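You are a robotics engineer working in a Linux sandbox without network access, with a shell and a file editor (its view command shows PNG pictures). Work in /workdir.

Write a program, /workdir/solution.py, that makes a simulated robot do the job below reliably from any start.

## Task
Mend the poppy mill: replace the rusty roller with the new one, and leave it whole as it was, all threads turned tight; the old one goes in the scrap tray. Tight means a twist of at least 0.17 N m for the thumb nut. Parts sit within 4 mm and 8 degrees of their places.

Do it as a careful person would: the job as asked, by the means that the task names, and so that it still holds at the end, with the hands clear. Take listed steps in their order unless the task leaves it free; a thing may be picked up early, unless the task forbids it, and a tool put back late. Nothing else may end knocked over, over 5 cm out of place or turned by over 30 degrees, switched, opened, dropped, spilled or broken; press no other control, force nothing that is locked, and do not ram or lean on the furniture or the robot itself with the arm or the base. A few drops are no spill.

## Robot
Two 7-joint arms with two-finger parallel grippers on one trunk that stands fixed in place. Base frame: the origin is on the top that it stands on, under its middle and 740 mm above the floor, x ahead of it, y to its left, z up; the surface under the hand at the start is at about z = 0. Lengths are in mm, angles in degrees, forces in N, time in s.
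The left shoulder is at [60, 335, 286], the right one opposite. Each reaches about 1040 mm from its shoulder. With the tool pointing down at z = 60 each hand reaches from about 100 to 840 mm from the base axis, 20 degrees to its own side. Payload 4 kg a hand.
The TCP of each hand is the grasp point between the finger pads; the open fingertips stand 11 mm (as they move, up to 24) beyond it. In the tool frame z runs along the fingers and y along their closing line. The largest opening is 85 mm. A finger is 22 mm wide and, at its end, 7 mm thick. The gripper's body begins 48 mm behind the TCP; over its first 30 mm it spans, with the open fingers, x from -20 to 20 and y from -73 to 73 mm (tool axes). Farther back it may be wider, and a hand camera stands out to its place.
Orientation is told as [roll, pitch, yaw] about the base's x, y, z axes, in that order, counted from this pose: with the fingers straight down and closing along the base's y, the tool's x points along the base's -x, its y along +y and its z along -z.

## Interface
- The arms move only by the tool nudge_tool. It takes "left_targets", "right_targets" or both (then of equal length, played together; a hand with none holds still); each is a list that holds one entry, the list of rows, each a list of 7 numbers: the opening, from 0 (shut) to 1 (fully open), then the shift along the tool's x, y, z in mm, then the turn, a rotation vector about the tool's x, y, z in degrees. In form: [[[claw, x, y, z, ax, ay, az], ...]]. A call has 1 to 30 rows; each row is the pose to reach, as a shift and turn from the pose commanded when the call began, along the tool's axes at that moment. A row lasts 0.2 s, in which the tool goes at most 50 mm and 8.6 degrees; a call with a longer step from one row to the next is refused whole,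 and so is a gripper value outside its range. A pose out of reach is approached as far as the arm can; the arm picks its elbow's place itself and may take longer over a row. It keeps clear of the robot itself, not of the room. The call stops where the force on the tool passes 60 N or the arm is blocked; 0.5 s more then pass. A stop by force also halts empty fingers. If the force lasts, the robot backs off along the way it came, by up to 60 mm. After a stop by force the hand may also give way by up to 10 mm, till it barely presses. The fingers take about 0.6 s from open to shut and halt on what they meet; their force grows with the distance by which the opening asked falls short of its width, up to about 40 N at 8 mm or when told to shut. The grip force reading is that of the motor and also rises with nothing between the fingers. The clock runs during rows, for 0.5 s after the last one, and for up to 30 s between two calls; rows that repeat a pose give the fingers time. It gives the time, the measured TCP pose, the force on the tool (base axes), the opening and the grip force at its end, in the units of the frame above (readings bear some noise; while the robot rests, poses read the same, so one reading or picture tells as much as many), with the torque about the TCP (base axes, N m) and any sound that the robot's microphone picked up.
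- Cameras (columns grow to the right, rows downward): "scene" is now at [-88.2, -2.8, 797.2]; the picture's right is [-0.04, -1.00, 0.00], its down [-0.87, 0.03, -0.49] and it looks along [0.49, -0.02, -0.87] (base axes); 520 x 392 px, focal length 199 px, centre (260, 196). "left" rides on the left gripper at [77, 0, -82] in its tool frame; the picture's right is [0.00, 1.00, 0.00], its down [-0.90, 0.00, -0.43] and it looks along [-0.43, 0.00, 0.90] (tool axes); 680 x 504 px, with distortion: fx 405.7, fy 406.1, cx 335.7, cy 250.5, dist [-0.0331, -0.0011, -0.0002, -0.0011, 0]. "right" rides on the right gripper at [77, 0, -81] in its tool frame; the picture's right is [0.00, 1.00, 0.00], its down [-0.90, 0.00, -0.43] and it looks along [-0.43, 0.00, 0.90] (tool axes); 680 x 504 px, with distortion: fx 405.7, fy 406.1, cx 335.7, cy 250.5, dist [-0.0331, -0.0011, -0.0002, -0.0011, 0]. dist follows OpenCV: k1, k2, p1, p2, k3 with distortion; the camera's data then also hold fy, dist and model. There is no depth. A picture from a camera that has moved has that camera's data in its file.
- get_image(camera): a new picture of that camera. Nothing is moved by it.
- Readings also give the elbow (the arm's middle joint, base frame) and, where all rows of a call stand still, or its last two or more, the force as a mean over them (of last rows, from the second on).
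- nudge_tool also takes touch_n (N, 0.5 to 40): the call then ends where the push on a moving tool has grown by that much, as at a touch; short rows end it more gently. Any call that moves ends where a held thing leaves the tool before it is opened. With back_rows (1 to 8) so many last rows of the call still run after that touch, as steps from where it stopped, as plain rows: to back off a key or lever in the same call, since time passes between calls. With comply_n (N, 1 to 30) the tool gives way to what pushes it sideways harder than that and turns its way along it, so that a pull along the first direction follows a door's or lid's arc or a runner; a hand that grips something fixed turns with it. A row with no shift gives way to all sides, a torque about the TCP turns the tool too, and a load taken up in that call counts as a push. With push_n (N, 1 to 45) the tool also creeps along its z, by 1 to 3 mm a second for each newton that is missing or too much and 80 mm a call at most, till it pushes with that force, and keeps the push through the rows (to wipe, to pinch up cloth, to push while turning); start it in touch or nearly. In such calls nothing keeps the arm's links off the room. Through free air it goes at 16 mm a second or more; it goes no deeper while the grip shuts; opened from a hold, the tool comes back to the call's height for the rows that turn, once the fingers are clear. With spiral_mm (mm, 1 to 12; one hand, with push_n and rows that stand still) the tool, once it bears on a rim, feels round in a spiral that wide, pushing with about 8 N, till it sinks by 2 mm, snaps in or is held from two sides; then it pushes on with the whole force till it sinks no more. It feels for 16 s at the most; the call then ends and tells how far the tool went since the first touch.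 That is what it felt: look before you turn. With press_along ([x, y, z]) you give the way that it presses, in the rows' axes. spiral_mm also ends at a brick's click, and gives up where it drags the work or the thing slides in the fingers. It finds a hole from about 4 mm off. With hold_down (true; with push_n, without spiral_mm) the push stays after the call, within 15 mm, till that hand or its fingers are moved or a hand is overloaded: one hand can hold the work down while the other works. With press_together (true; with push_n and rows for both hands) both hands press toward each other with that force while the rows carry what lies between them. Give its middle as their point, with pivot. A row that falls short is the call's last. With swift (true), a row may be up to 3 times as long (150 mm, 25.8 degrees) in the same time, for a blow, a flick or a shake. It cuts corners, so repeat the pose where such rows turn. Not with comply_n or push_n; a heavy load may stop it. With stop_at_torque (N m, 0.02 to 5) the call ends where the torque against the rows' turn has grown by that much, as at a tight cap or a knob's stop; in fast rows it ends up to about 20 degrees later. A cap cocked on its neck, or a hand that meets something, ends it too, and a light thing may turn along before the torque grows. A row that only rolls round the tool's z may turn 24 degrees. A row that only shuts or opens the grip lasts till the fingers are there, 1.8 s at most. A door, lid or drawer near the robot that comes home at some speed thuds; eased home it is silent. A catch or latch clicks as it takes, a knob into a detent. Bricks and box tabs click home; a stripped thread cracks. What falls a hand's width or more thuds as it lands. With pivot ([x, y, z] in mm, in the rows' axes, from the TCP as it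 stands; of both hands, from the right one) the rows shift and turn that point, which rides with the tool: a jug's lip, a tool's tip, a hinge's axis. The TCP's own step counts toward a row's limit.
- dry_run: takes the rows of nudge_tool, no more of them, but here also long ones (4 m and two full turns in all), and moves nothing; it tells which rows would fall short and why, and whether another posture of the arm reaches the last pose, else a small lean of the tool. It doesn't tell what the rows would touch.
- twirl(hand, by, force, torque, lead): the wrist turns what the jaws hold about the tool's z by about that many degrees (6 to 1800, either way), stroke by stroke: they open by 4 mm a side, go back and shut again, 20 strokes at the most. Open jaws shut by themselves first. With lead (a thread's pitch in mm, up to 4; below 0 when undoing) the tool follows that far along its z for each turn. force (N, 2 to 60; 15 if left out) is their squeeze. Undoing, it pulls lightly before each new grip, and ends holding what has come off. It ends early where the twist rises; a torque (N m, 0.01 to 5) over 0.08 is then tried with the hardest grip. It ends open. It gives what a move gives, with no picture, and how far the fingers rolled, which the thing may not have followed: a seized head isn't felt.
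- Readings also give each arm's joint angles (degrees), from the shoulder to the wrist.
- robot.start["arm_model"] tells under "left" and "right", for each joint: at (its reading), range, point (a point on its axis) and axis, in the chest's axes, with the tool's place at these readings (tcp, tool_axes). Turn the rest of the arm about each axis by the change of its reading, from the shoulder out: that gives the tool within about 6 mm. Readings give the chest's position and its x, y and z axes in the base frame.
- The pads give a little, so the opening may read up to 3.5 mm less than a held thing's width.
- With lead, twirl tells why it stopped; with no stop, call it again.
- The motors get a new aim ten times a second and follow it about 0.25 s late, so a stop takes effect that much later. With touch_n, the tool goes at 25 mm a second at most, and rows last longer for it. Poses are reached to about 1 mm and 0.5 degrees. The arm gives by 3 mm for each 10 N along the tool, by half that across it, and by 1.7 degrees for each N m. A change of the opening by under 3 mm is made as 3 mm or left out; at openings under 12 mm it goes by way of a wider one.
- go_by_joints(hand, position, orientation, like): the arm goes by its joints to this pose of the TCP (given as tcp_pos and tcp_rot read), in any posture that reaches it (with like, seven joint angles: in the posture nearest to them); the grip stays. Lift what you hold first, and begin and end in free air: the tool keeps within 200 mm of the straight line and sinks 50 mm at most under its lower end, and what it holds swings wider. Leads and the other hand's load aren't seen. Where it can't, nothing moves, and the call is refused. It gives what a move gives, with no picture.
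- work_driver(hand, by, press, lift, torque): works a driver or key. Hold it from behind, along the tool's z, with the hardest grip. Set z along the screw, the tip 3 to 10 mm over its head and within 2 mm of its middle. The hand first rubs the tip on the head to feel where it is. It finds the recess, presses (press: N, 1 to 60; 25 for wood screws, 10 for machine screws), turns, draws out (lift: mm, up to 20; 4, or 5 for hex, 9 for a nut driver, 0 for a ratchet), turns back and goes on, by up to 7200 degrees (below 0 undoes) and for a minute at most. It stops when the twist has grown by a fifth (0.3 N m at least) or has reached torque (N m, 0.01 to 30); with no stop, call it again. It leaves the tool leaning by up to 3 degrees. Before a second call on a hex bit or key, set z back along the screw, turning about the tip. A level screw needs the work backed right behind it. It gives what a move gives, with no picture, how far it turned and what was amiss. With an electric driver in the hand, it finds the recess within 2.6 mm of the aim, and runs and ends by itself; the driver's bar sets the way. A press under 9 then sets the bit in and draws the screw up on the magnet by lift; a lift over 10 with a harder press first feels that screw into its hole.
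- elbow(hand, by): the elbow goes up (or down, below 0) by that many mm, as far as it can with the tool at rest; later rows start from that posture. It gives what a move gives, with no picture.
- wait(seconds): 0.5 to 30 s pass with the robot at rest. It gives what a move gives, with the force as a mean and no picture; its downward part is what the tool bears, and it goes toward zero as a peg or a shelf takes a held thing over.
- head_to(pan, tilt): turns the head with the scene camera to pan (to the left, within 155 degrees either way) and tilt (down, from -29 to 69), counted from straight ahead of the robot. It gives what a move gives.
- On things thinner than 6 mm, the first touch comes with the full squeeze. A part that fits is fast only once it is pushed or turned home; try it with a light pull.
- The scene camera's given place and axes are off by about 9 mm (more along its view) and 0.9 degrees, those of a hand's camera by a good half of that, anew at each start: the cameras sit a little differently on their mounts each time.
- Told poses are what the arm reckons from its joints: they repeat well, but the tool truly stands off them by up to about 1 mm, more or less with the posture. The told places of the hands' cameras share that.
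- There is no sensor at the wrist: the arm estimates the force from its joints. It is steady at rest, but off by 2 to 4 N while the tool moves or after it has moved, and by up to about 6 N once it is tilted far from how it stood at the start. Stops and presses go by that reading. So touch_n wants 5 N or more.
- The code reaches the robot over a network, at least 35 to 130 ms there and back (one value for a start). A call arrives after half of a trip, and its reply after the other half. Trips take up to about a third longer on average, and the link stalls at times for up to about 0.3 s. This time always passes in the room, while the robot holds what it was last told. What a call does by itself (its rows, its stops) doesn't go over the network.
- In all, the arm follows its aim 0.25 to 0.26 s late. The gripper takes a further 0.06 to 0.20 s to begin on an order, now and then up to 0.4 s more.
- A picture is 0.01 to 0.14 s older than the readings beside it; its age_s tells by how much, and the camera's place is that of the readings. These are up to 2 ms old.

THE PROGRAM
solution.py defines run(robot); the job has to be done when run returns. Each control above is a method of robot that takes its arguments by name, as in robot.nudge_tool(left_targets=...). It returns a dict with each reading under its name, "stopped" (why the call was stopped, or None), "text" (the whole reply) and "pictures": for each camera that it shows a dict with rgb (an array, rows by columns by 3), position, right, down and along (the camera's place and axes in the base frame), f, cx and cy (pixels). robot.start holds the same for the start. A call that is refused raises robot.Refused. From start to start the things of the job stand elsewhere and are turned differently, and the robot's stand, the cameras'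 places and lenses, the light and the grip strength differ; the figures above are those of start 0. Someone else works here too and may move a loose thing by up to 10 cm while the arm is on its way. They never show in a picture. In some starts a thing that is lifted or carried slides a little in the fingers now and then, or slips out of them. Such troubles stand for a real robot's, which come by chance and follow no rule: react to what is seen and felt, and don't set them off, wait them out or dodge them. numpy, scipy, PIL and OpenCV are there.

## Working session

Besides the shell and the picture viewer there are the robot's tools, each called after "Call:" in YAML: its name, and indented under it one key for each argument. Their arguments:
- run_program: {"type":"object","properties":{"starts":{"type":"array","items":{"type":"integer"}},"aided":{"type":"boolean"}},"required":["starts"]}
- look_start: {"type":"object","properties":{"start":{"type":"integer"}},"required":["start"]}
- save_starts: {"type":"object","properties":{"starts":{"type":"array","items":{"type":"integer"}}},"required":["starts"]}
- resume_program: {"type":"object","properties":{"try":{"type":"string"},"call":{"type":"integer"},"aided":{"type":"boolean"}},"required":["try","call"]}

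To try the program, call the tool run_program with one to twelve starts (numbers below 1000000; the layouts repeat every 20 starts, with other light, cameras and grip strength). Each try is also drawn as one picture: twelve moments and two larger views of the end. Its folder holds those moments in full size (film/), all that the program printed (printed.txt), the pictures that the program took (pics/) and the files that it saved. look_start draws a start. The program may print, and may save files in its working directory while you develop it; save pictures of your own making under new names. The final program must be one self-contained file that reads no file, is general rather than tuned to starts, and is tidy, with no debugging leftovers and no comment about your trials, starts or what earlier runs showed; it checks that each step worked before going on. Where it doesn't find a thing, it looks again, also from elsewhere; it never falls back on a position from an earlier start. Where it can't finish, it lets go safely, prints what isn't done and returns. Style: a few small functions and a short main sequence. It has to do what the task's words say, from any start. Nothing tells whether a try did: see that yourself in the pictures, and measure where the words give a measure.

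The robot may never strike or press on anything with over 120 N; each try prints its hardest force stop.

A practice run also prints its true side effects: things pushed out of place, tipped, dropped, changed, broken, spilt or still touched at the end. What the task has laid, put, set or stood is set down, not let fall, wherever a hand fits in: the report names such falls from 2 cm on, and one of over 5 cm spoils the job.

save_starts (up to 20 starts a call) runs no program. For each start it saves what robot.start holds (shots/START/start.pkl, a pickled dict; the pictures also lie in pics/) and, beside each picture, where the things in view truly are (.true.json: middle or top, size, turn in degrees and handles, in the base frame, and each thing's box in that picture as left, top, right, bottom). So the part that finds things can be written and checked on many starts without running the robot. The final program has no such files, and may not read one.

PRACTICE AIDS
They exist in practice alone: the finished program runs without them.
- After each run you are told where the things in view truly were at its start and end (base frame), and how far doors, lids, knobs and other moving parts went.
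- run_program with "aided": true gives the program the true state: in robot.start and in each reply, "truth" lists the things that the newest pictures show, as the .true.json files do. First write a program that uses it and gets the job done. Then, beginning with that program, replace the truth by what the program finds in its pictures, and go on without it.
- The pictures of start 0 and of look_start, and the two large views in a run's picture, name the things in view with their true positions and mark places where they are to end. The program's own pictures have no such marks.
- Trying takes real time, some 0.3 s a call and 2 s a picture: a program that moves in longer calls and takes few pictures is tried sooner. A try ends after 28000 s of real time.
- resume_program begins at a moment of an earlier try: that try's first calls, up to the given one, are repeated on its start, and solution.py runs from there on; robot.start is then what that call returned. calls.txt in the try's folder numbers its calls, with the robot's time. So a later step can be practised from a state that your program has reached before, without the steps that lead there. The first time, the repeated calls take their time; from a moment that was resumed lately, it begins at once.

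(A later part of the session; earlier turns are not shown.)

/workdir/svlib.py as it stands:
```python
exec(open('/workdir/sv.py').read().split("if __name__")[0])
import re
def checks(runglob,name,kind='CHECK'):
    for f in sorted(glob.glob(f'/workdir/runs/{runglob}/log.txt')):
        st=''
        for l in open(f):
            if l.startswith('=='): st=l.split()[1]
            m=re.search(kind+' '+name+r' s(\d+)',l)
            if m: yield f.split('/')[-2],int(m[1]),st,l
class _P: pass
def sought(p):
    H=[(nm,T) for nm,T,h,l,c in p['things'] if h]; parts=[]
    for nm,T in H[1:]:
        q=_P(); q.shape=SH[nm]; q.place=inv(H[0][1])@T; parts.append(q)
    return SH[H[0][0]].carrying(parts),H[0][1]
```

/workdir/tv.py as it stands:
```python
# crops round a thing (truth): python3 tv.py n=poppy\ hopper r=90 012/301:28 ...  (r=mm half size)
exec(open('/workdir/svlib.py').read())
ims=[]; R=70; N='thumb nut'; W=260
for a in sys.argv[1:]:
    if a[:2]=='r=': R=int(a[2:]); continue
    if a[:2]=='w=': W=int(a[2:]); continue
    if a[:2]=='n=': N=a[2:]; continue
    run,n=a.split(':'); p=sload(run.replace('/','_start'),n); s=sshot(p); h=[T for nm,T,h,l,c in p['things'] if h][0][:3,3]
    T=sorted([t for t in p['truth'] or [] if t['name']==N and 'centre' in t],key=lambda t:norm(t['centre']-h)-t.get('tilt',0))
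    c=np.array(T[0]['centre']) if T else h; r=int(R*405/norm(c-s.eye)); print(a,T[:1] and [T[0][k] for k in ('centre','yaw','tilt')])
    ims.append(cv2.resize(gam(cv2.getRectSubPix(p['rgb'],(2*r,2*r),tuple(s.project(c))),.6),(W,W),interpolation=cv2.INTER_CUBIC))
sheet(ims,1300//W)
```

```bash
cd /workdir; python3 tv.py "n=bearing bridge" r=75 w=320 015/424:31 015/432:31 015/428:32 015/430:32 015/437:31 015/439:32 015/435:73 015/449:62 015/426:104 015/435:40 015/449:32 "n=roller" 015/428:82
```

```text
015/424:31 [[325.0, -24.0, 39.0], -115.0, 66]
015/432:31 [[341.0, 57.0, 39.0], -54.0, 66]
015/428:32 [[438.0, 100.0, 26.0], 22.0, 180]
015/430:32 [[311.0, -68.0, 26.0], -56.0, 180]
015/437:31 [[298.0, -116.0, 77.0], -56.0, 82]
015/439:32 [[387.0, -51.0, 34.0], 0.0, 161]
015/435:73 [[247.0, -8.0, 91.0], -100.0, 24]
015/449:62 [[337.0, -98.0, 111.0], -110.0, 35]
015/426:104 [[281.0, -68.0, 111.0], -108.0, 35]
015/435:40 [[252.0, -7.0, 91.0], -139.0, 30]
015/449:32 [[364.0, -56.0, 91.0], -101.0, 31]
015/428:82 [[341.0, 62.0, 67.0], 73.0, 55]
```

View /workdir/pics/m.png

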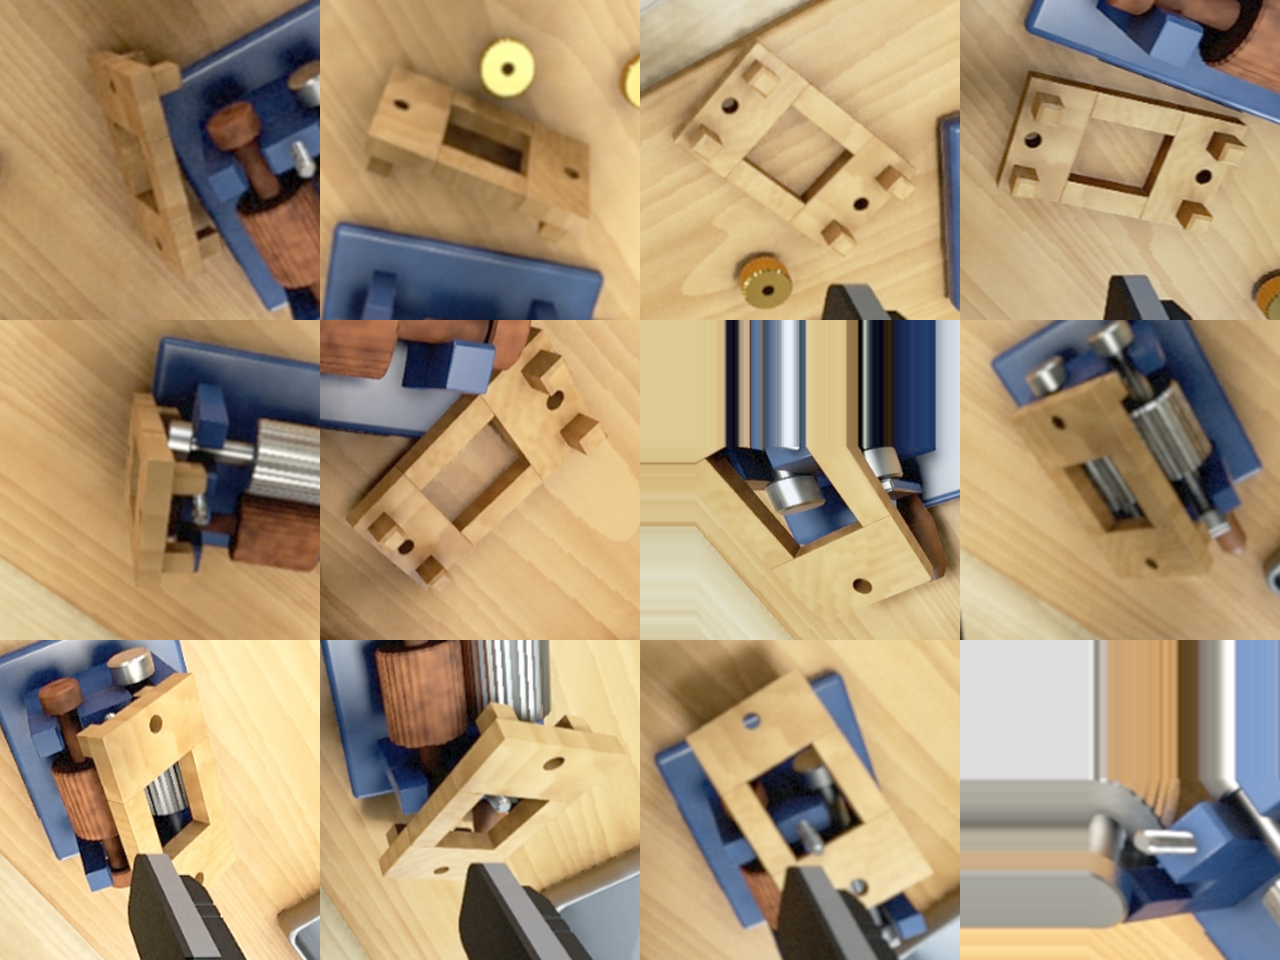

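```bash
cd /workdir; wc -l src/*.py; cat src/e_*.py
```

```text
   77 src/a_head.py
  118 src/b_shape.py
   33 src/c_models.py
  276 src/d_vision.py
  168 src/e_arm.py
  462 src/f_job.py
 1134 total
# ---------------------------------------------------------------- things and arms

WRIST, EYE = (0, 0, 310), (-77, 0, 82)


class Thing:
    """Something on the table. Its place is counted from what carries it: the mill, an arm or nothing."""

    def __init__(self, name, shape, place, carrier=None, lost=False):
        self.name, self.shape, self.place, self.carrier, self.lost = name, shape, place, carrier, lost
        self.seat = place if carrier else None
        self.done = None    # the last step that was finished with it
        self.turns = 0      # by which it is short of being tight
        self.alarms = 0     # how often it has seemed to be gone

    @property
    def pose(self):
        return self.carrier.pose @ self.place if self.carrier else self.place

    @property
    def askew(self):
        """Whether it has yet to be set upright."""
        return self.shape in (NUT, HOPPER) and tilt_of(self.place) > 5

    def note(self, pose, carrier):
        self.place, self.carrier = inv(carrier.pose) @ pose if carrier else pose, carrier

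    def points(self):
        return apply(self.pose, self.shape.points)


class Arm:
    def __init__(self, robot, name, things):
        self.robot, self.name, self.things = robot, name, things
        self.side = 1 if name == "left" else -1
        self.shoulder = np.array([60, 335 * self.side, 286])
        self.home = frame(320, 570 * self.side, 300, 180 + 40 * self.side)
        self.mount, self.asked, self.partner = np.eye(4), 85, None
        self.aim, self.misses = self.home, []   # where it was sent last, and where it was sent in vain
        self.read(robot.start)

    @property
    def load(self):
        return next((thing for thing in self.things if thing.carrier is self), None)

    def read(self, reply):
        self.pose = frame(*reply[self.name + "_tcp_pos"], *reply[self.name + "_tcp_rot"][::-1])
        self.opening, self.joints = reply[self.name + "_opening"], reply[self.name + "_joint angles"]
        part = self.load
        if part and (not self.holds(part) or "left the tool" in reply["text"]):
            part.note(part.pose, None)
            part.lost = True
            raise Trouble("it slipped out of the fingers")
        return reply

    def holds(self, part):
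        return 0.35 * part.shape.width < self.opening < part.shape.width + 4.5

    def play(self, rows, **options):
        """Run rows of shifts and turns; tell why they stopped early, if they did."""
        rows = [[self.asked / 85, *map(float, row)] for row in rows]
        stopped = self.read(self.robot.nudge_tool(**{self.name + "_targets": [rows]}, **options))["stopped"]
        if stopped and not options:
            raise Trouble(stopped)
        return stopped

    def open_to(self, opening):
        if opening != self.asked:
            self.asked = opening
            self.play([np.zeros(6)])

    def move(self, target, step=45, **options):
        way = np.r_[(inv(self.pose) @ target)[:3, 3], turn_between(self.pose, target)] * (-1, 1, -1, -1, 1, -1)
        count = min(29, 1 + int(max(norm(way[:3]) / step, norm(way[3:]) / 8)))
        stopped = self.play([way * min(1, k / count) for k in range(1, count + 2)], **options)
        if not options and gap(self.pose, target) > 6:
            raise Trouble(f"the {self.name} arm fell short")
        return stopped

    def settle(self, target):
        for _ in range(3):
            if gap(self.pose, target) > 0.6 or norm(turn_between(self.pose, target)) > 0.5:
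                self.move(target)

    def roll(self, opening, angle, depth=0.0):
        """Set the fingers, then roll clockwise about them while going that much deeper."""
        self.asked = opening
        self.play(np.linspace(np.zeros(6), (0, 0, depth, 0, 0, angle), 2 + int(abs(angle) / 23.5)))

    def roll_to(self, opening, twist):
        """Roll to this angle from the middle of the wrist's range."""
        last_joint = -self.side * self.joints[6]
        self.roll(opening, last_joint + wrap(self.posture(self.pose)[2] - last_joint) - twist)

    def distance(self, points):
        return norm(points[..., :2] - self.shoulder[:2], axis=-1)

    def bearing(self, point):
        return np.degrees(np.arctan2(point[1] - self.shoulder[1], point[0] - self.shoulder[0]))

    def posture(self, hand):
        """The wrist's distance and bearing from the shoulder, and its roll from the middle of its range."""
        wrist = apply(hand, WRIST)
        return norm(wrist - self.shoulder), self.bearing(wrist), wrap(yaw_of(hand) - self.bearing(wrist) - 180)

    def strain(self, hand):
        distance, _, twist = self.posture(hand)
        from_trunk = norm(apply(hand, WRIST)[:2])
        misses = sum(norm((hand - miss)[:2, 3]) < 25 and norm(turn_between(hand, miss)) < 10 for miss in self.misses)
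        return (max(0, 285 - distance, distance - 630, 200 - from_trunk) / 15
                + (twist / 90) ** 2 + (tilt_of(hand) / 45) ** 4 + 2 * misses)

    def swing(self, target):
        """Go by the joints. Rolling swings the elbow out; that is undone first, as the hand would dip on its way."""
        if abs(self.joints[2]) > 50:
            self.roll_to(self.asked, 0)
        _, bearing, twist = self.posture(target)
        like = np.array([-self.side * bearing, 20, 0, 105, 0, 55, -self.side * twist])
        angles = Rotation.from_matrix(target[:3, :3]).as_euler("xyz", degrees=True)
        self.read(self.robot.go_by_joints(hand=self.name, position=target[:3, 3].tolist(),
                                          orientation=angles.tolist(), like=like.tolist()))
        if gap(self.pose, target) > 6:
            raise Trouble(f"the {self.name} arm was held up")

    def follow(self, *stations):
        for station in stations:
            if gap(self.pose, station) > 3 or norm(turn_between(self.pose, station)) > 2:
                self.move(station)

    def clear_height(self):
        """The height at which the hand, with its load, passes over everything."""
        top = max(thing.points()[:, 2].max() for thing in self.things if thing is not self.load and not thing.lost)
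        return top + max(25, self.load.shape.grip + self.load.shape.depth(self.load.pose) if self.load else 0)

    def travel(self, target):
        """Go up, across and down, with the other arm out of the way. A long way leads over the top of everything."""
        self.aim = target
        if target is not self.home:
            self.partner.travel(self.partner.home)
        if norm((target - self.pose)[:2, 3]) > 25 or norm(turn_between(self.pose, target)) > 20:
            height = max(target[2, 3], self.clear_height() + 62)
            start = max(height, self.pose[2, 3])
            self.follow(at_height(self.pose, start), levelled(self.pose, start))
            if abs(self.bearing(target[:2, 3]) - self.bearing(self.pose[:2, 3])) > 90:
                self.swing(self.viewpoint((target + self.pose)[:2, 3] / 2, 0, 100, height))
            self.swing(levelled(target, height))
            self.follow(at_height(target, height))
        self.follow(at_height(self.pose, max(self.pose[2, 3], target[2, 3])), target)

    def viewpoint(self, point, aside=0, beyond=30, height=280):
        way = frame(*self.shoulder[:2], height, self.bearing(point))
        return way @ frame(np.clip(self.distance(point) + beyond, 260, 600), aside, yaw=180)

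    def screens(self, sought):
        """The shapes, with their poses, that may block the view of the things sought."""
        return [(thing.shape, thing.pose) for thing in self.things
                if not (thing in sought or thing.lost or thing.shape in (BOARD, TRAY))]

    def blindness(self, hand, part, pose):
        """The share of a part in this pose that other things would hide from the hand's camera."""
        points, eye = apply(pose, part.shape.points[::8]), apply(hand, EYE)
        return np.any([shape.hides(at, points, eye, 0) for shape, at in self.screens([part])], axis=0).mean()

    def look(self, sought=()):
        picture = self.robot.get_image(camera=self.name)["pictures"][self.name]
        return Shot(picture, self.mount, self.screens(sought) + [(gripper(self.opening), self.pose)])
```

```bash
cd /workdir; cat src/f_*.py
```

```text
# ---------------------------------------------------------------- finding

def overview(robot):
    """The rough poses of the board and of the tray at its one end, from the head's camera."""
    for pan in (0, -25, 25):
        robot.head_to(pan=pan, tilt=60)
        shot = Shot(robot.get_image(camera="scene")["pictures"]["scene"], np.eye(4))
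        tray = search([shot], TRAY, frame(350, 0, BOARD_TOP), (250, 600, 0), 90)
        ends = [tray.pose @ frame(yaw=yaw) @ frame(-250, 0, -BOARD_TOP) for yaw in (0, 180)]
        board = first_best([search([shot], BOARD, guess, (80, 80, 30), 5, LEVEL) for guess in ends])
        if tray.support > TRAY.needed and board.support > BOARD.needed:
            return at_height(board.pose, 0), tray.pose
    raise Impasse("the board and the tray are not in sight")


class Bench:
    """The arms, and what is known of the things on the table."""

    def __init__(self, robot):
        board, tray = overview(robot)
        self.board, self.tray = Thing("board", BOARD, board, lost=True), Thing("tray", TRAY, tray)
        self.mill = mill = Thing("mill", STAND, raised(board, BOARD_TOP))
        self.hopper = Thing("hopper", HOPPER, frame(z=83), mill)
        self.bridge = Thing("bridge", BRIDGE, frame(z=68), mill)
        self.nuts = [Thing("thumb nut", NUT, frame(side * STUD_X, 0, 103.5), mill) for side in SIDES]
        self.old_roller, self.crank_roller = (
            Thing(name, shape, frame(0, side * 17.5, 62, side * 90, 10), mill)
            for name, shape, side in (("rusty roller", RUSTY_ROLLER, -1), ("crank roller", STEEL_ROLLER, 1)))
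        self.new_roller = Thing("new roller", STEEL_ROLLER, board @ frame(-235, 0, 31), lost=True)
        self.things = [self.board, self.tray, mill, self.hopper, self.bridge, *self.nuts,
                       self.old_roller, self.crank_roller, self.new_roller]
        self.leaflet = Thing("leaflet", LEAFLET, frame(*board[:2, 3]))
        self.arms = [Arm(robot, name, self.things) for name in ("left", "right")]
        self.main, self.helper = sorted(self.arms, key=lambda arm: gap(arm.home, tray))
        self.main.partner, self.helper.partner = self.helper, self.main

    def parts_on(self, thing):
        return [part for part in self.things if part.carrier is thing]

    def arm_for(self, point, usual):
        """The arm that can best look at a point."""
        return min(self.arms, key=lambda arm: max(abs(arm.distance(point) - 385), 165) + 10 * (arm is not usual))


def check(bench, arm, thing, reach=10, lift=0):
    """Correct a thing's pose from where the hand is now; the thing counts as lost if it is not there."""
    parts = bench.parts_on(thing)
    fit = search([arm.look([thing, *parts])], thing.shape.carrying(parts), thing.pose, (reach, reach, lift), 6)
    needed = thing.shape.needed * 0.9 ** min(1 + thing.alarms, 4)
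    thing.lost = fit.support < needed or norm((fit.pose - thing.pose)[:2, 3]) > reach + 3
    if thing.lost:
        thing.alarms += 1
        bench.mill.lost |= thing.carrier is bench.mill
        raise Trouble(f"the {thing.name} is not where it was")
    thing.note(fit.pose, thing.carrier)


def check_hold(bench, arm, part):
    """See whether the held part has slid down between the fingers."""
    before = part.pose
    check(bench, arm, part, 0, 14)
    part.note(at_height(before, part.pose[2, 3]) if gap(before, part.pose) > 2.5 else before, arm)


def look_round(bench, arm, thing, spot):
    """The best fit for the thing near a spot. A part, which may lie any way, is then looked at from both sides."""
    def in_seat():
        return [] if thing.seat is None else [search(shots, shape, bench.mill.pose @ thing.seat, (12, 12, 0), 10)]

    sought = [thing, *bench.parts_on(thing)]
    shape, freedom = thing.shape.carrying(sought[1:]), FLAT if thing.shape is NUT else ASLANT
    arm = bench.arm_for(spot, arm)
    arm.travel(arm.viewpoint(spot, 120 if arm.load else 0))
    shots, mill_top = [arm.look(sought)], raised(bench.mill.pose, 92 if bench.bridge.carrier else 74)
    fits = {BOARD_TOP: lying(shots, shape, frame(*spot[:2], BOARD_TOP, yaw_of(thing.pose)), (170, 170, 0), freedom)}
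    if shape.grip and fits[BOARD_TOP].support < 0.8:
        fits[mill_top[2, 3]] = lying(shots, shape, mill_top, (56, 56, 0), freedom)
    best = first_best([*in_seat(), *fits.values()])
    if not shape.grip or best.support < 0.8 * shape.needed:
        return best
    spot = apply(best.pose, shape.middle)
    arm = bench.arm_for(spot, arm)
    for aside in (80, -80):
        views = [arm.viewpoint(spot, aside, beyond, max(arm.clear_height(), spot[2] + 80) + 35) for beyond in (30, -40)]
        with suppress(arm.robot.Refused):
            arm.travel(min(views, key=lambda view: arm.strain(view) + 6 * arm.blindness(view, thing, best.pose)))
            shots.append(arm.look(sought))
    pairs = [refits(shots, shape, fit.pose, floor) for floor, fit in fits.items() if fit.support > 0.7 * best.support]
    return first_best(in_seat() + [flat for flat, _ in pairs] + [leaning for _, leaning in pairs], 0.1)


def find(bench, arm, thing):
    """Look for a thing where it was last, then in other places over the board."""
    last, fits = thing.pose[:3, 3], []
    others = apply(bench.board.pose, [(x, y, 0) for x in (-340, -115, 115, 340) for y in (-110, 20, 150)])
    for spot in [last, *sorted(others, key=lambda point: norm(point - last))]:
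        with suppress(arm.robot.Refused):
            fits.append(look_round(bench, arm, thing, spot))
            if fits[-1].support > thing.shape.needed + 0.1:
                break
    if any(fit.support > thing.shape.needed for fit in fits):
        pose = first_best(fits).pose if thing.shape.grip else levelled(first_best(fits).pose, BOARD_TOP)
    elif thing.shape is NUT and bench.bridge.carrier:
        pose = bench.mill.pose @ ON_ROLLERS     # the one place that is still to be looked at
    else:
        raise Impasse(f"the {thing.name} is not to be found")
    seated = thing.seat is not None and gap(pose, bench.mill.pose @ thing.seat) < 9 and tilt_of(pose) < 20
    thing.note(pose, bench.mill if seated else None)
    thing.lost = False


def calibrate(bench, arm):
    """Learn how the hand's camera sits on its mount, from views of the whole mill from several sides."""
    mill, parts = bench.mill, bench.parts_on(bench.mill)
    find(bench, arm, mill)
    shape, shots = STAND.carrying(parts), []
    over = frame(*mill.pose[:2, 3], 235, arm.bearing(mill.pose[:2, 3]) + 180)
    for view in (frame(0, 110, 40), frame(0, -110, 40), frame(yaw=-90), frame(yaw=90)):
        with suppress(arm.robot.Refused):
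            arm.travel(over @ view)
            shots.append(arm.look([mill, *parts]))
    fits = [search([shot], shape, mill.pose, (24, 24, 12), 3, LEVEL) for shot in shots]
    for _ in range(4):
        fits = [fit for fit in fits if fit.support > shape.needed]
        if len(fits) < 3:
            raise Trouble(f"the {arm.name} camera does not show the mill clearly")
        arm.mount, mill.place = solve_mount(fits)
        for shot in shots:
            shot.camera = shot.told @ arm.mount
        fits = [Fit([shot], shape, mill.pose, ASLANT) for shot in shots]


def survey(bench):
    calibrate(bench, bench.helper)
    find(bench, bench.helper, bench.new_roller)
    calibrate(bench, bench.main)
    find(bench, bench.main, bench.tray)
    bench.board.place = search([bench.main.look()], BOARD, bench.board.pose, (40, 40, 0), 3).pose
    bench.board.lost = False


def spot_rust(bench, arm):
    """See which of the two rollers in the open mill is the rusty one."""
    arm.travel(arm.viewpoint(bench.mill.pose[:3, 3]))
    shot, old, crank = arm.look(), bench.old_roller, bench.crank_roller

    def rustiness(seat):
        points = apply(bench.mill.pose @ seat, grid((8, 16, 0), 2))
        return shot.colour_score("rust", points, 0) - shot.colour_score("grey", points, 0)

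    crank.seat, old.seat = crank.place, old.place = sorted((crank.seat, old.seat), key=rustiness)


# ---------------------------------------------------------------- choosing

def awkwardness(bench, arm, part, hand):
    """How hard this hand pose is on the arm, and how close it comes to other things."""
    points = apply(hand, np.vstack([gripper(part.shape.opening).points, HAND_BODY.points])[::2])
    rooms = [thing.shape.distance(thing.pose, points).min() for thing in [*bench.things, bench.leaflet]
             if thing is not part]
    return arm.strain(hand) + sum(max(0, 8 - room) / 4 + 2 * max(0, -room) for room in rooms)


def grips(part):
    """The hand poses that can take the part. A fallen nut is taken across its head or across its ends."""
    shape, pose = part.shape, part.pose
    fallen = shape is NUT and tilt_of(pose) > 20
    base = frame(*pose[:3, 3], np.degrees(np.arctan2(pose[1, 2], pose[0, 2]))) if fallen else pose
    floor = pose[2, 3] - shape.depth(pose) + 1.5
    leans = [0] if shape is NUT and part.carrier else shape.leans
    ways = HOPPER_GRIPS if shape is HOPPER else [frame(pitch=lean) @ frame(z=shape.grip) for lean in leans]
    for yaw, way in product(shape.yaws, ways):
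        hand = base @ frame(yaw=yaw) @ way
        if not (fallen and 0.2 < abs(hand[:3, 1] @ pose[:3, 2]) < 0.95):
            yield at_height(hand, max(hand[2, 3], floor + gripper(shape.width).depth(hand)))


def best_grip(bench, arm, part):
    """The least cost of taking the part with this arm, and the part's pose in the hand that goes with it.

    A fallen part is best taken with the hand leaning one way, so that leaning the other way sets it upright.
    """
    options = []
    for hand in grips(part):
        hold = inv(hand) @ part.pose
        cost = awkwardness(bench, arm, part, hand)
        if not part.carrier:
            cost += 6 * arm.blindness(hand, part, part.pose) ** 2
        if tilt_of(part.pose) > 20:
            cost += min((lean / 45) ** 4 + tilt_of(frame(pitch=lean) @ hold) / 12 for lean in part.shape.leans)
        else:
            cost += tilt_of(hold) / 4
            if part.shape in (BRIDGE, HOPPER):
                cost += arm.strain(bench.mill.pose @ part.seat @ inv(hold))
        options.append((cost, hold))
    return min(options, key=lambda option: option[0])


def best_place(bench, arm, part, pose):
    """Of the poses that are as good as this one for the held part, the one that suits the arm best."""
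    options = []
    for yaw, lean in product(NUT.yaws if part.askew else part.shape.yaws, part.shape.leans):
        goal = pose @ frame(yaw=yaw, pitch=lean) @ attitude(part.place)
        slant = tilt_of(goal) if part.askew else abs(lean)
        options.append((slant / 3 + awkwardness(bench, arm, part, goal @ inv(part.place)), goal))
    return min(options, key=lambda option: option[0])[1]


def free_spot(bench, arm, part):
    """A place on the board for the held part: in easy reach, with room for the hand, and near the tray."""
    local, board = grid((350, 110, 0), 10), bench.board.pose
    outline = circle(part.shape.radius + 20, 0) if part.askew else part.shape.points
    spots, outline = apply(board, local)[:, :2], outline[:, :2] @ board[:2, :2].T
    rooms = [600 - arm.distance(spots)] + [each.distance(spots) - 280 for each in bench.arms]
    for thing in bench.things:
        points = thing.points()
        points = points[points[:, 2] > BOARD_TOP + 3]
        if thing is not part and len(points) > 3:
            sides = ConvexHull(points[:, :2], qhull_options="QJ").equations.T
            gaps = spots @ sides[:2] + sides[2] + (outline @ sides[:2]).min(axis=0)
            rooms.append(gaps.max(axis=1) - 15 - 0.45 * (points[:, 2].max() - BOARD_TOP))
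    best = np.argmax(np.min(rooms, axis=0, initial=15) - norm(spots - bench.tray.pose[:2, 3], axis=1) / 30)
    goal = best_place(bench, arm, part, board @ frame(*local[best, :2], BOARD_TOP + part.shape.depth(board)))
    return at_height(goal, BOARD_TOP + part.shape.depth(goal))


# ---------------------------------------------------------------- threads

STROKE = 230


def wind_up(bench, arm, nut, way):
    """Roll the open hand back for a stroke, and centre it on the nut with the fingertips clear of the bridge."""
    arm.roll_to(NUT.opening, way * STROKE / 2)
    arm.move(frame(*nut.pose[:2, 3], (bench.mill.pose @ nut.seat)[2, 3] + NUT.grip + 4.5, yaw_of(arm.pose)))


def unscrew(bench, arm, nut):
    """Turn the nut back, stroke by stroke, until it follows a light pull."""
    for _ in range(16):
        wind_up(bench, arm, nut, -1)
        start = arm.pose[2, 3]
        arm.roll(0, -STROKE, -LEAD * STROKE / 360)
        if not arm.holds(nut):
            raise missed(nut, "the fingers missed it")
        arm.move(raised(arm.pose, 4))
        rise = arm.pose[2, 3] - start
        if rise > 2.6:
            nut.place = at_height(nut.place, nut.seat[2, 3] + THREAD + rise)
            return
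        nut.turns += STROKE / 360
    raise Trouble("it does not come off its thread")


def screw_down(bench, arm, nut):
    """Run the nut most of the way down with a grip too light to strip it, then tighten it by feel."""
    reach_round(bench, arm, nut)
    while nut.turns > 1:
        wind_up(bench, arm, nut, 1)
        arm.roll(NUT.width - 3, STROKE, LEAD * STROKE / 360 + 0.6)
        nut.turns -= STROKE / 360
    for _ in range(5):
        wind_up(bench, arm, nut, 0.7)
        reply = arm.read(arm.robot.twirl(hand=arm.name, by=720, force=20, torque=0.4, lead=LEAD))
        if "torque asked for" in reply["text"]:
            nut.turns, nut.place = 0, at_height(nut.place, nut.seat[2, 3])
            return
    raise Trouble("it does not get tight")


# ---------------------------------------------------------------- handling

def missed(part, reason):
    """A Trouble after which the part has to be looked for again."""
    part.lost = True
    return Trouble(reason)


def reach_round(bench, arm, part):
    """Bring the open fingers down on both sides of the part, looking on the way. Returns its pose in the hand."""
    hold = best_grip(bench, arm, part)[1]
    arm.travel(raised(part.pose @ inv(hold), 50))
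    arm.open_to(part.shape.opening)
    if part.carrier:
        check(bench, arm, part.carrier)
    check(bench, arm, part)
    arm.settle(raised(part.pose @ inv(hold), 30))
    stopped = arm.move(part.pose @ inv(hold), step=5, touch_n=10)
    short = arm.pose[2, 3] - (part.pose @ inv(hold))[2, 3] + 0.5 if stopped else 0
    if short > (7 if part.shape is NUT else 4.5):
        raise missed(part, "the fingers met something on the way down")
    check(bench, arm, part, 3)
    arm.settle(raised(part.pose @ inv(hold), short))
    hold[::2, 3] = (inv(arm.pose) @ part.pose)[::2, 3]
    return hold


def pick(bench, arm, part):
    hold, part.done = reach_round(bench, arm, part), None
    if part.shape is NUT and part.carrier:
        unscrew(bench, arm, part)
        hold = frame(z=(part.pose - arm.pose)[2, 3])
    arm.open_to(0)
    start = arm.pose
    if not arm.holds(part) or arm.move(raised(start, 28), step=4, touch_n=15) or not arm.holds(part):
        if arm.holds(part):
            arm.move(start, step=3, touch_n=8)
        raise missed(part, "it did not come up with the hand")
    part.note(arm.pose @ hold, arm)


def lower(arm, part, goal):
    """Lower the held part toward the goal until it touches; tell how far above the goal that was."""
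    hand = goal @ inv(part.place)
    arm.settle(raised(hand, 28))
    arm.move(raised(hand, -7), step=1.7, touch_n=6)
    return (part.pose - goal)[2, 3]


def let_go(arm, part, carrier=None):
    part.note(part.pose, carrier)
    arm.open_to(part.shape.opening)
    arm.move(arm.pose @ frame(z=50))


def set_down(bench, arm, part, goal):
    """A touch that comes early is tried once more: the part may have slid down, or something may lie there."""
    arm.travel(raised(goal @ inv(part.place), 28))
    if lower(arm, part, goal) > 4 and lower(arm, part, goal) > 14:
        arm.move(raised(arm.pose, 30))
        for thing in bench.things:
            thing.lost |= not thing.carrier and thing is not bench.board and gap(thing.pose, goal) < 200
        raise Trouble("something is in the way")
    part.note(goal, arm)
    let_go(arm, part)
    part.lost = part.askew
    if not part.lost:
        check(bench, arm, part, 20)


def park(bench, arm, part):
    set_down(bench, arm, part, free_spot(bench, arm, part))


def scrap(bench, arm, part):
    tray = bench.tray
    middle = tray.pose @ frame(z=TRAY_FLOOR + part.shape.depth(tray.pose), yaw=90)
    place = inv(tray.pose) @ best_place(bench, arm, part, middle)
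    arm.travel(raised(tray.pose @ place @ inv(part.place), 80))
    check(bench, arm, tray)
    set_down(bench, arm, part, tray.pose @ place)
    bench.new_roller.seat = part.seat


def insert(bench, arm, part):
    """Put the held part into its seat on the mill, feeling for the way in if it rests too high."""
    mill, seat = bench.mill, raised(part.seat, THREAD if part.shape is NUT else 0)
    if part.shape not in (BRIDGE, HOPPER):
        seat = inv(mill.pose) @ best_place(bench, arm, part, mill.pose @ seat)
    arm.travel(raised(mill.pose @ seat @ inv(part.place), 55))
    check_hold(bench, arm, part)
    check(bench, arm, mill, 4)
    goal = mill.pose @ seat
    if lower(arm, part, goal) > 2:
        arm.play(np.zeros((3, 6)), push_n=8, spiral_mm=4)
    if (part.pose - goal)[2, 3] > 3:
        arm.move(raised(arm.pose, 30))
        raise missed(part, "it does not go into its seat")
    let_go(arm, part, mill)


def install(bench, arm, part):
    insert(bench, arm, part)
    if part.shape is NUT:
        screw_down(bench, arm, part)
        let_go(arm, part, bench.mill)
    check(bench, arm, bench.mill)
    check(bench, arm, part)
    if gap(part.place, part.seat) > 3.5:
        raise Trouble("it does not sit in its place")
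    part.place = part.seat


# ---------------------------------------------------------------- the job

def trapped(bench, part):
    return part.shape is NUT and gap(part.pose, bench.mill.pose @ ON_ROLLERS) < 16


def to_do(bench):
    """The steps that are left. A nut that has dropped through the bridge is fetched once the mill is open."""
    covers = [bench.hopper, *bench.nuts, bench.bridge]
    steps = [(scrap, bench.old_roller)] + [(install, part) for part in [bench.new_roller, *reversed(covers)]]
    if bench.old_roller.done is not scrap or any(trapped(bench, nut) for nut in bench.nuts):
        steps = [(park, part) for part in sorted(covers, key=lambda part: trapped(bench, part))] + steps
    return [(deliver, part) for deliver, part in steps if part.done is not deliver]


def take_step(bench):
    """Find what has gone astray, pick the next part up with the handier arm, and deliver it."""
    arm = next((arm for arm in bench.arms if arm.load), bench.main)
    for thing in bench.things:
        if thing.lost and thing is not arm.load:
            find(bench, arm, thing)
    deliver, part = to_do(bench)[0]
    if trapped(bench, part):
        find(bench, arm, part)
    if deliver is scrap and part.carrier is bench.mill:
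        spot_rust(bench, arm)
    if not arm.load:
        arm = min(bench.arms, key=lambda arm: best_grip(bench, arm, part)[0] + 3 * (arm is bench.helper))
        pick(bench, arm, part)
    if arm.load is not part or deliver is install and (part.lost or part.askew):
        deliver, part = park, arm.load
    deliver(bench, arm, part)
    part.done, arm.misses, arm.partner.misses = deliver, [], []


def mend(robot, bench):
    tries = Counter()
    while steps := to_do(bench):
        deliver, part = step = steps[0]
        tries[step] += 1
        if tries[step] > 12:
            raise Impasse(f"too many mishaps with the {part.name}")
        try:
            if bench.board.lost:
                survey(bench)
            take_step(bench)
        except (Trouble, robot.Refused) as trouble:
            print(f"On the way to {deliver.__name__} the {part.name}: {trouble}")
            for arm in bench.arms:
                arm.misses.append(arm.aim)
                if not arm.load:
                    arm.open_to(max(arm.asked, part.shape.opening))


def withdraw(bench):
    """Set down whatever is still held, and take the hands away."""
    for arm in sorted(bench.arms, key=lambda arm: not arm.load):
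        try:
            if arm.load:
                part, goal = arm.load, free_spot(bench, arm, arm.load)
                arm.travel(raised(goal @ inv(part.place), 28))
                lower(arm, part, goal)
                let_go(arm, part)
            arm.travel(arm.home)
        except (Trouble, arm.robot.Refused) as trouble:
            print(f"The {arm.name} arm could not withdraw: {trouble}")


def run(robot):
    bench = None
    try:
        bench = Bench(robot)
        mend(robot, bench)
        print("The mill is mended, and the rusty roller is in the scrap tray.")
    except (Trouble, Impasse, robot.Refused) as trouble:
        undone = [f"{deliver.__name__} the {part.name}" for deliver, part in to_do(bench)] if bench else ["all of it"]
        print(f"Stopped: {trouble}. Not done: {', '.join(undone)}.")
    if bench:
        withdraw(bench)
```

```bash
cd /workdir; cat src/a_*.py src/b_*.py src/c_*.py
```

```text
"""Mend the poppy mill: take it apart, swap the rusty roller for the new one, and build it up again.

Things are found by fitting solid models to the edges in the hand cameras' pictures.
A pose is a 4 x 4 matrix in the base frame (mm). A hand's z points back along its fingers and
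its y along their closing line; a part's z points up and its x along its length.
"""
from collections import Counter
from contextlib import suppress
from dataclasses import dataclass, replace
from functools import cache
from itertools import product

import cv2
import numpy as np
from numpy.linalg import inv, norm
from scipy.optimize import least_squares
from scipy.spatial import ConvexHull
from scipy.spatial.transform import Rotation


class Trouble(Exception):
    """A step did not work."""


class Impasse(Exception):
    """Trying again would not help."""


# ---------------------------------------------------------------- poses

def frame(x=0.0, y=0.0, z=0.0, yaw=0.0, pitch=0.0, roll=0.0):
    pose = np.eye(4)
    pose[:3, :3] = Rotation.from_euler("xyz", [roll, pitch, yaw], degrees=True).as_matrix()
    pose[:3, 3] = x, y, z
    return pose


def apply(pose, points):
    return np.asarray(points) @ pose[:3, :3].T + pose[:3, 3]


def yaw_of(pose):
    return np.degrees(np.arctan2(pose[1, 0] - pose[0, 1], pose[0, 0] + pose[1, 1]))


def tilt_of(pose):
    return np.degrees(np.arccos(np.clip(pose[2, 2], -1, 1)))


def wrap(angle, period=360):
    return (angle + period / 2) % period - period / 2


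def raised(pose, by):
    return frame(z=by) @ pose


def at_height(pose, z):
    return raised(pose, z - pose[2, 3])


def levelled(pose, z):
    return frame(*pose[:2, 3], z, yaw_of(pose))


def attitude(pose):
    return frame(*-pose[:3, 3]) @ pose


def gap(a, b):
    return norm(a[:3, 3] - b[:3, 3])


def turn_between(a, b):
    return Rotation.from_matrix(a[:3, :3].T @ b[:3, :3]).as_rotvec(degrees=True)


# ---------------------------------------------------------------- models

def box(length, width, low, high, x=0.0, y=0.0):
    return np.array([(x + i * length / 2, y + j * width / 2, z)
                     for z in (low, high) for i, j in ((1, 1), (-1, 1), (-1, -1), (1, -1))])


def oblong(length, width, z):
    return box(length, width, z, z)[:4]


def circle(radius, z, x=0.0):
    angles = np.linspace(0, 2 * np.pi, 28 if radius > 8 else 14, endpoint=False)
    return np.c_[x + radius * np.cos(angles), radius * np.sin(angles), np.full(len(angles), z)]


def drum(radius, low, high, x=0.0):
    return np.vstack([circle(radius, low, x), circle(radius, high, x)])


def lying_drum(radius, start, end):
    return drum(radius, start, end)[:, (0, 2, 1)]


def toppled(*attitudes):
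    return [(frame(yaw=heading) @ pose, 45) for pose in attitudes for heading in (0, 90, 180, 270)]


def edge_samples(a, b, face, other_face):
    """Rows of point, direction and the normals of the two faces that meet in the edge a-b."""
    count = int(np.clip(norm(b - a) / 2.5, 1, 40))
    return [(a + (b - a) * (k + 0.5) / count, (b - a) / norm(b - a), face, other_face) for k in range(count)]


@dataclass(eq=False)
class Shape:
    """Convex solids, with what it takes to see them and to hold them."""
    solids: list
    holes: tuple = ()       # outlines of the holes in its top
    colour: str = ""
    spots: tuple = ()       # points that show this colour
    needed: float = 0.45    # the share of its outline that has to be seen
    grip: float = 0         # the height of the TCP over its origin when it is held
    width: float = 0        # between the fingers
    opening: float = 0      # of the fingers when they come and go
    yaws: tuple = (0, 180)  # and leans: the ways in which the hand may stand over it
    leans: tuple = (0,)
    underside: tuple = ()   # another colour and its points, for views from below its top
    rests: tuple = ((np.eye(4), 90),)   # the ways in which it can lie, each with a turn to either side

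    def __post_init__(self):
        self.planes, rows = [], []
        for hull in map(ConvexHull, self.solids):
            self.planes.append(np.unique(hull.equations.round(5), axis=0))
            faces = hull.equations[:, :3]
            for i, neighbours in enumerate(hull.neighbors):
                for j in neighbours[(neighbours > i) & (faces[neighbours] @ faces[i] < 0.999)]:
                    ends = hull.points[np.intersect1d(hull.simplices[i], hull.simplices[j])]
                    rows += edge_samples(*ends, faces[i], faces[j])
        for hole in self.holes:
            for a, b in zip(hole, np.roll(hole, 1, axis=0)):
                rows += edge_samples(a, b, (0, 0, 1), (0, 0, -1))
        self.points, self.directions, self.face, self.other_face = np.array(rows, float).transpose(1, 0, 2)
        self.radius = norm(self.points[:, :2], axis=1).max()
        self.middle = (self.points.min(axis=0) + self.points.max(axis=0)) / 2

    def moved(self, pose, change):
        """The pose after a change that is told about the shape's middle, but in the base's axes."""
        middle = frame(*apply(pose, self.middle))
        return middle @ change @ inv(middle) @ pose

    def depth(self, pose):
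        """How far it reaches below its origin."""
        return max(0, -(self.points @ pose[2, :3]).min())

    def distance(self, pose, points):
        """Roughly how far each point lies outside the shape."""
        points = apply(inv(pose), points)
        return np.min([(points @ planes[:, :3].T + planes[:, 3]).max(axis=1) for planes in self.planes], axis=0)

    def hides(self, pose, points, eye, margin):
        points, eye = apply(inv(pose), points), apply(inv(pose), eye)
        hidden = np.zeros(len(points), bool)
        for planes in self.planes:
            slope = planes[:, :3] @ (eye - points).T + 1e-9
            cut = (margin - planes[:, :3] @ points.T - planes[:, 3:]) / slope
            hidden |= np.where(slope < 0, cut, 0).max(axis=0) < np.where(slope > 0, cut, 1).min(axis=0)
        return hidden

    def outline(self, pose, eye):
        """The edge points, with their directions, that show from the eye."""
        sight = apply(inv(pose), eye) - self.points
        one, other = (sight * self.face).sum(axis=1) > 0, (sight * self.other_face).sum(axis=1) > 0
        sharp = (self.face * self.other_face).sum(axis=1) < 0.85
        shown = np.flatnonzero(np.where(sharp, one | other, one ^ other))
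        shown = shown[~self.hides(pose, apply(pose, self.points[shown]), eye, -0.2)]
        return self.points[shown], self.directions[shown]

    def patch(self, pose, eye):
        """A colour that it shows to the eye, and some points of that colour."""
        from_below = self.underside and apply(inv(pose), eye)[2] < self.grip
        colour, spots = self.underside if from_below else (self.colour, self.spots)
        return colour, apply(pose, np.reshape(spots, (-1, 3)))

    def carrying(self, parts):
        return replace(self, solids=self.solids + [apply(p.place, solid) for p in parts for solid in p.shape.solids],
                       holes=[*self.holes, *(apply(p.place, hole) for p in parts for hole in p.shape.holes)])


@cache
def gripper(opening):
    half = opening / 2
    tip = 32 - np.sqrt(57.2 ** 2 - (half - 5) ** 2)
    pad = box(22, 7, tip, tip + 40, y=half + 3.5)
    link = np.vstack([box(22, 6, tip + 12, tip + 13, y=half + 7), box(34, 42, tip + 45, 60, y=half + 20)])
    return Shape([solid * (1, side, 1) for solid in (pad, link) for side in SIDES])


SIDES = (1, -1)
BOARD_TOP, TRAY_FLOOR, STUD_X = 14, 4, 41
LEAD, THREAD = 1.0, 6.0
ON_ROLLERS = frame(z=85)

BOARD = Shape([box(820, 330, 0, BOARD_TOP)] + [box(12, 26, BOARD_TOP, 34, x) for x in (-194, -276)], needed=0.5)
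TRAY = Shape([box(159.5, 89.5, 20, 22)], (), "grey", np.vstack([oblong(130, 60, 15), oblong(50, 60, 15)]), 0.7)
STAND = Shape([box(140.5, 110.3, 0, 11)]
              + [box(12, width, 11, 81.5, side * STUD_X, y) for side in SIDES
                 for width, y in ((12.7, -29.6), (24.5, 0), (12.7, 29.6))]
              + [drum(3, 81, 103, side * STUD_X) for side in SIDES],
              (), "blue", np.vstack([oblong(128, 98, 12), oblong(128, 70, 12), oblong(60, 98, 12)]), 0.42)
BRIDGE = Shape([box(100, 56, 14, 24)], [oblong(40, 32, 24)] + [circle(3.6, 24, side * STUD_X) for side in SIDES],
               "warm", np.vstack([oblong(80, 40, 24), oblong(50, 20, 24)]), 0.6, grip=32, width=56, opening=72)
NUT = Shape([drum(12.3, -5, 5.5), drum(6.5, -11.5, -5)], [circle(3, 5.5), circle(3, -11.5)], "brass", oblong(12, 12, 0), 0.5,
            grip=15, width=24.5, opening=38, yaws=range(0, 360, 30), leans=range(-30, 46, 15),
            rests=[(frame(), 0), (frame(pitch=180), 0), *toppled(frame(pitch=90), frame(pitch=48))])
HOPPER = Shape([box(104, 58, 76, 87), np.vstack([oblong(46, 38, 33), oblong(103, 57, 76)]),
                box(46, 38, 9, 33), box(39, 31, 0, 9)], [oblong(98, 52, 87)], "blue", box(101, 55, 80, 86), 0.52,
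               grip=83, width=58, opening=85, leans=range(-45, 61, 15), underside=("cream", box(40, 30, 15, 55)),
               rests=[(frame(), 90), (frame(pitch=180), 90), *toppled(frame(pitch=66), frame(pitch=95), frame(roll=83), frame(roll=60))])
HOPPER_GRIPS = ([frame(0, 0, HOPPER.grip, 0, lean) for lean in range(-45, 46, 15)]       # across its collar
                + [frame(0, 19, 33, 90, lean) @ frame(x=12) for lean in (45, 60, 90)]    # across its spout
                + [frame(0, 0, 10, 0, lean) for lean in (135, 150)])                     # when it is upside down
STEEL_ROLLER = Shape([lying_drum(16.9, -19.8, 19.8), lying_drum(4.9, -49, 49),
                      lying_drum(9.8, 49, 58.7), lying_drum(9.8, -58.7, -49)],
                     (), "grey", [(0, y, 0) for y in (-54, -35, -12, -4, 4, 12, 35, 54)], 0.4,
                     grip=33, width=40, opening=46, leans=(0, -15, 15))
RUSTY_ROLLER = replace(STEEL_ROLLER, colour="rust")
LEAFLET = Shape([np.vstack([box(200, 600, 0, 1, 275), box(1, 600, 0, 270, 365)])])
HAND_BODY = Shape([box(60, 100, 55, 110), box(60, 50, 66, 110, -78), box(80, 80, 110, 200), box(110, 110, 200, 300)])
```

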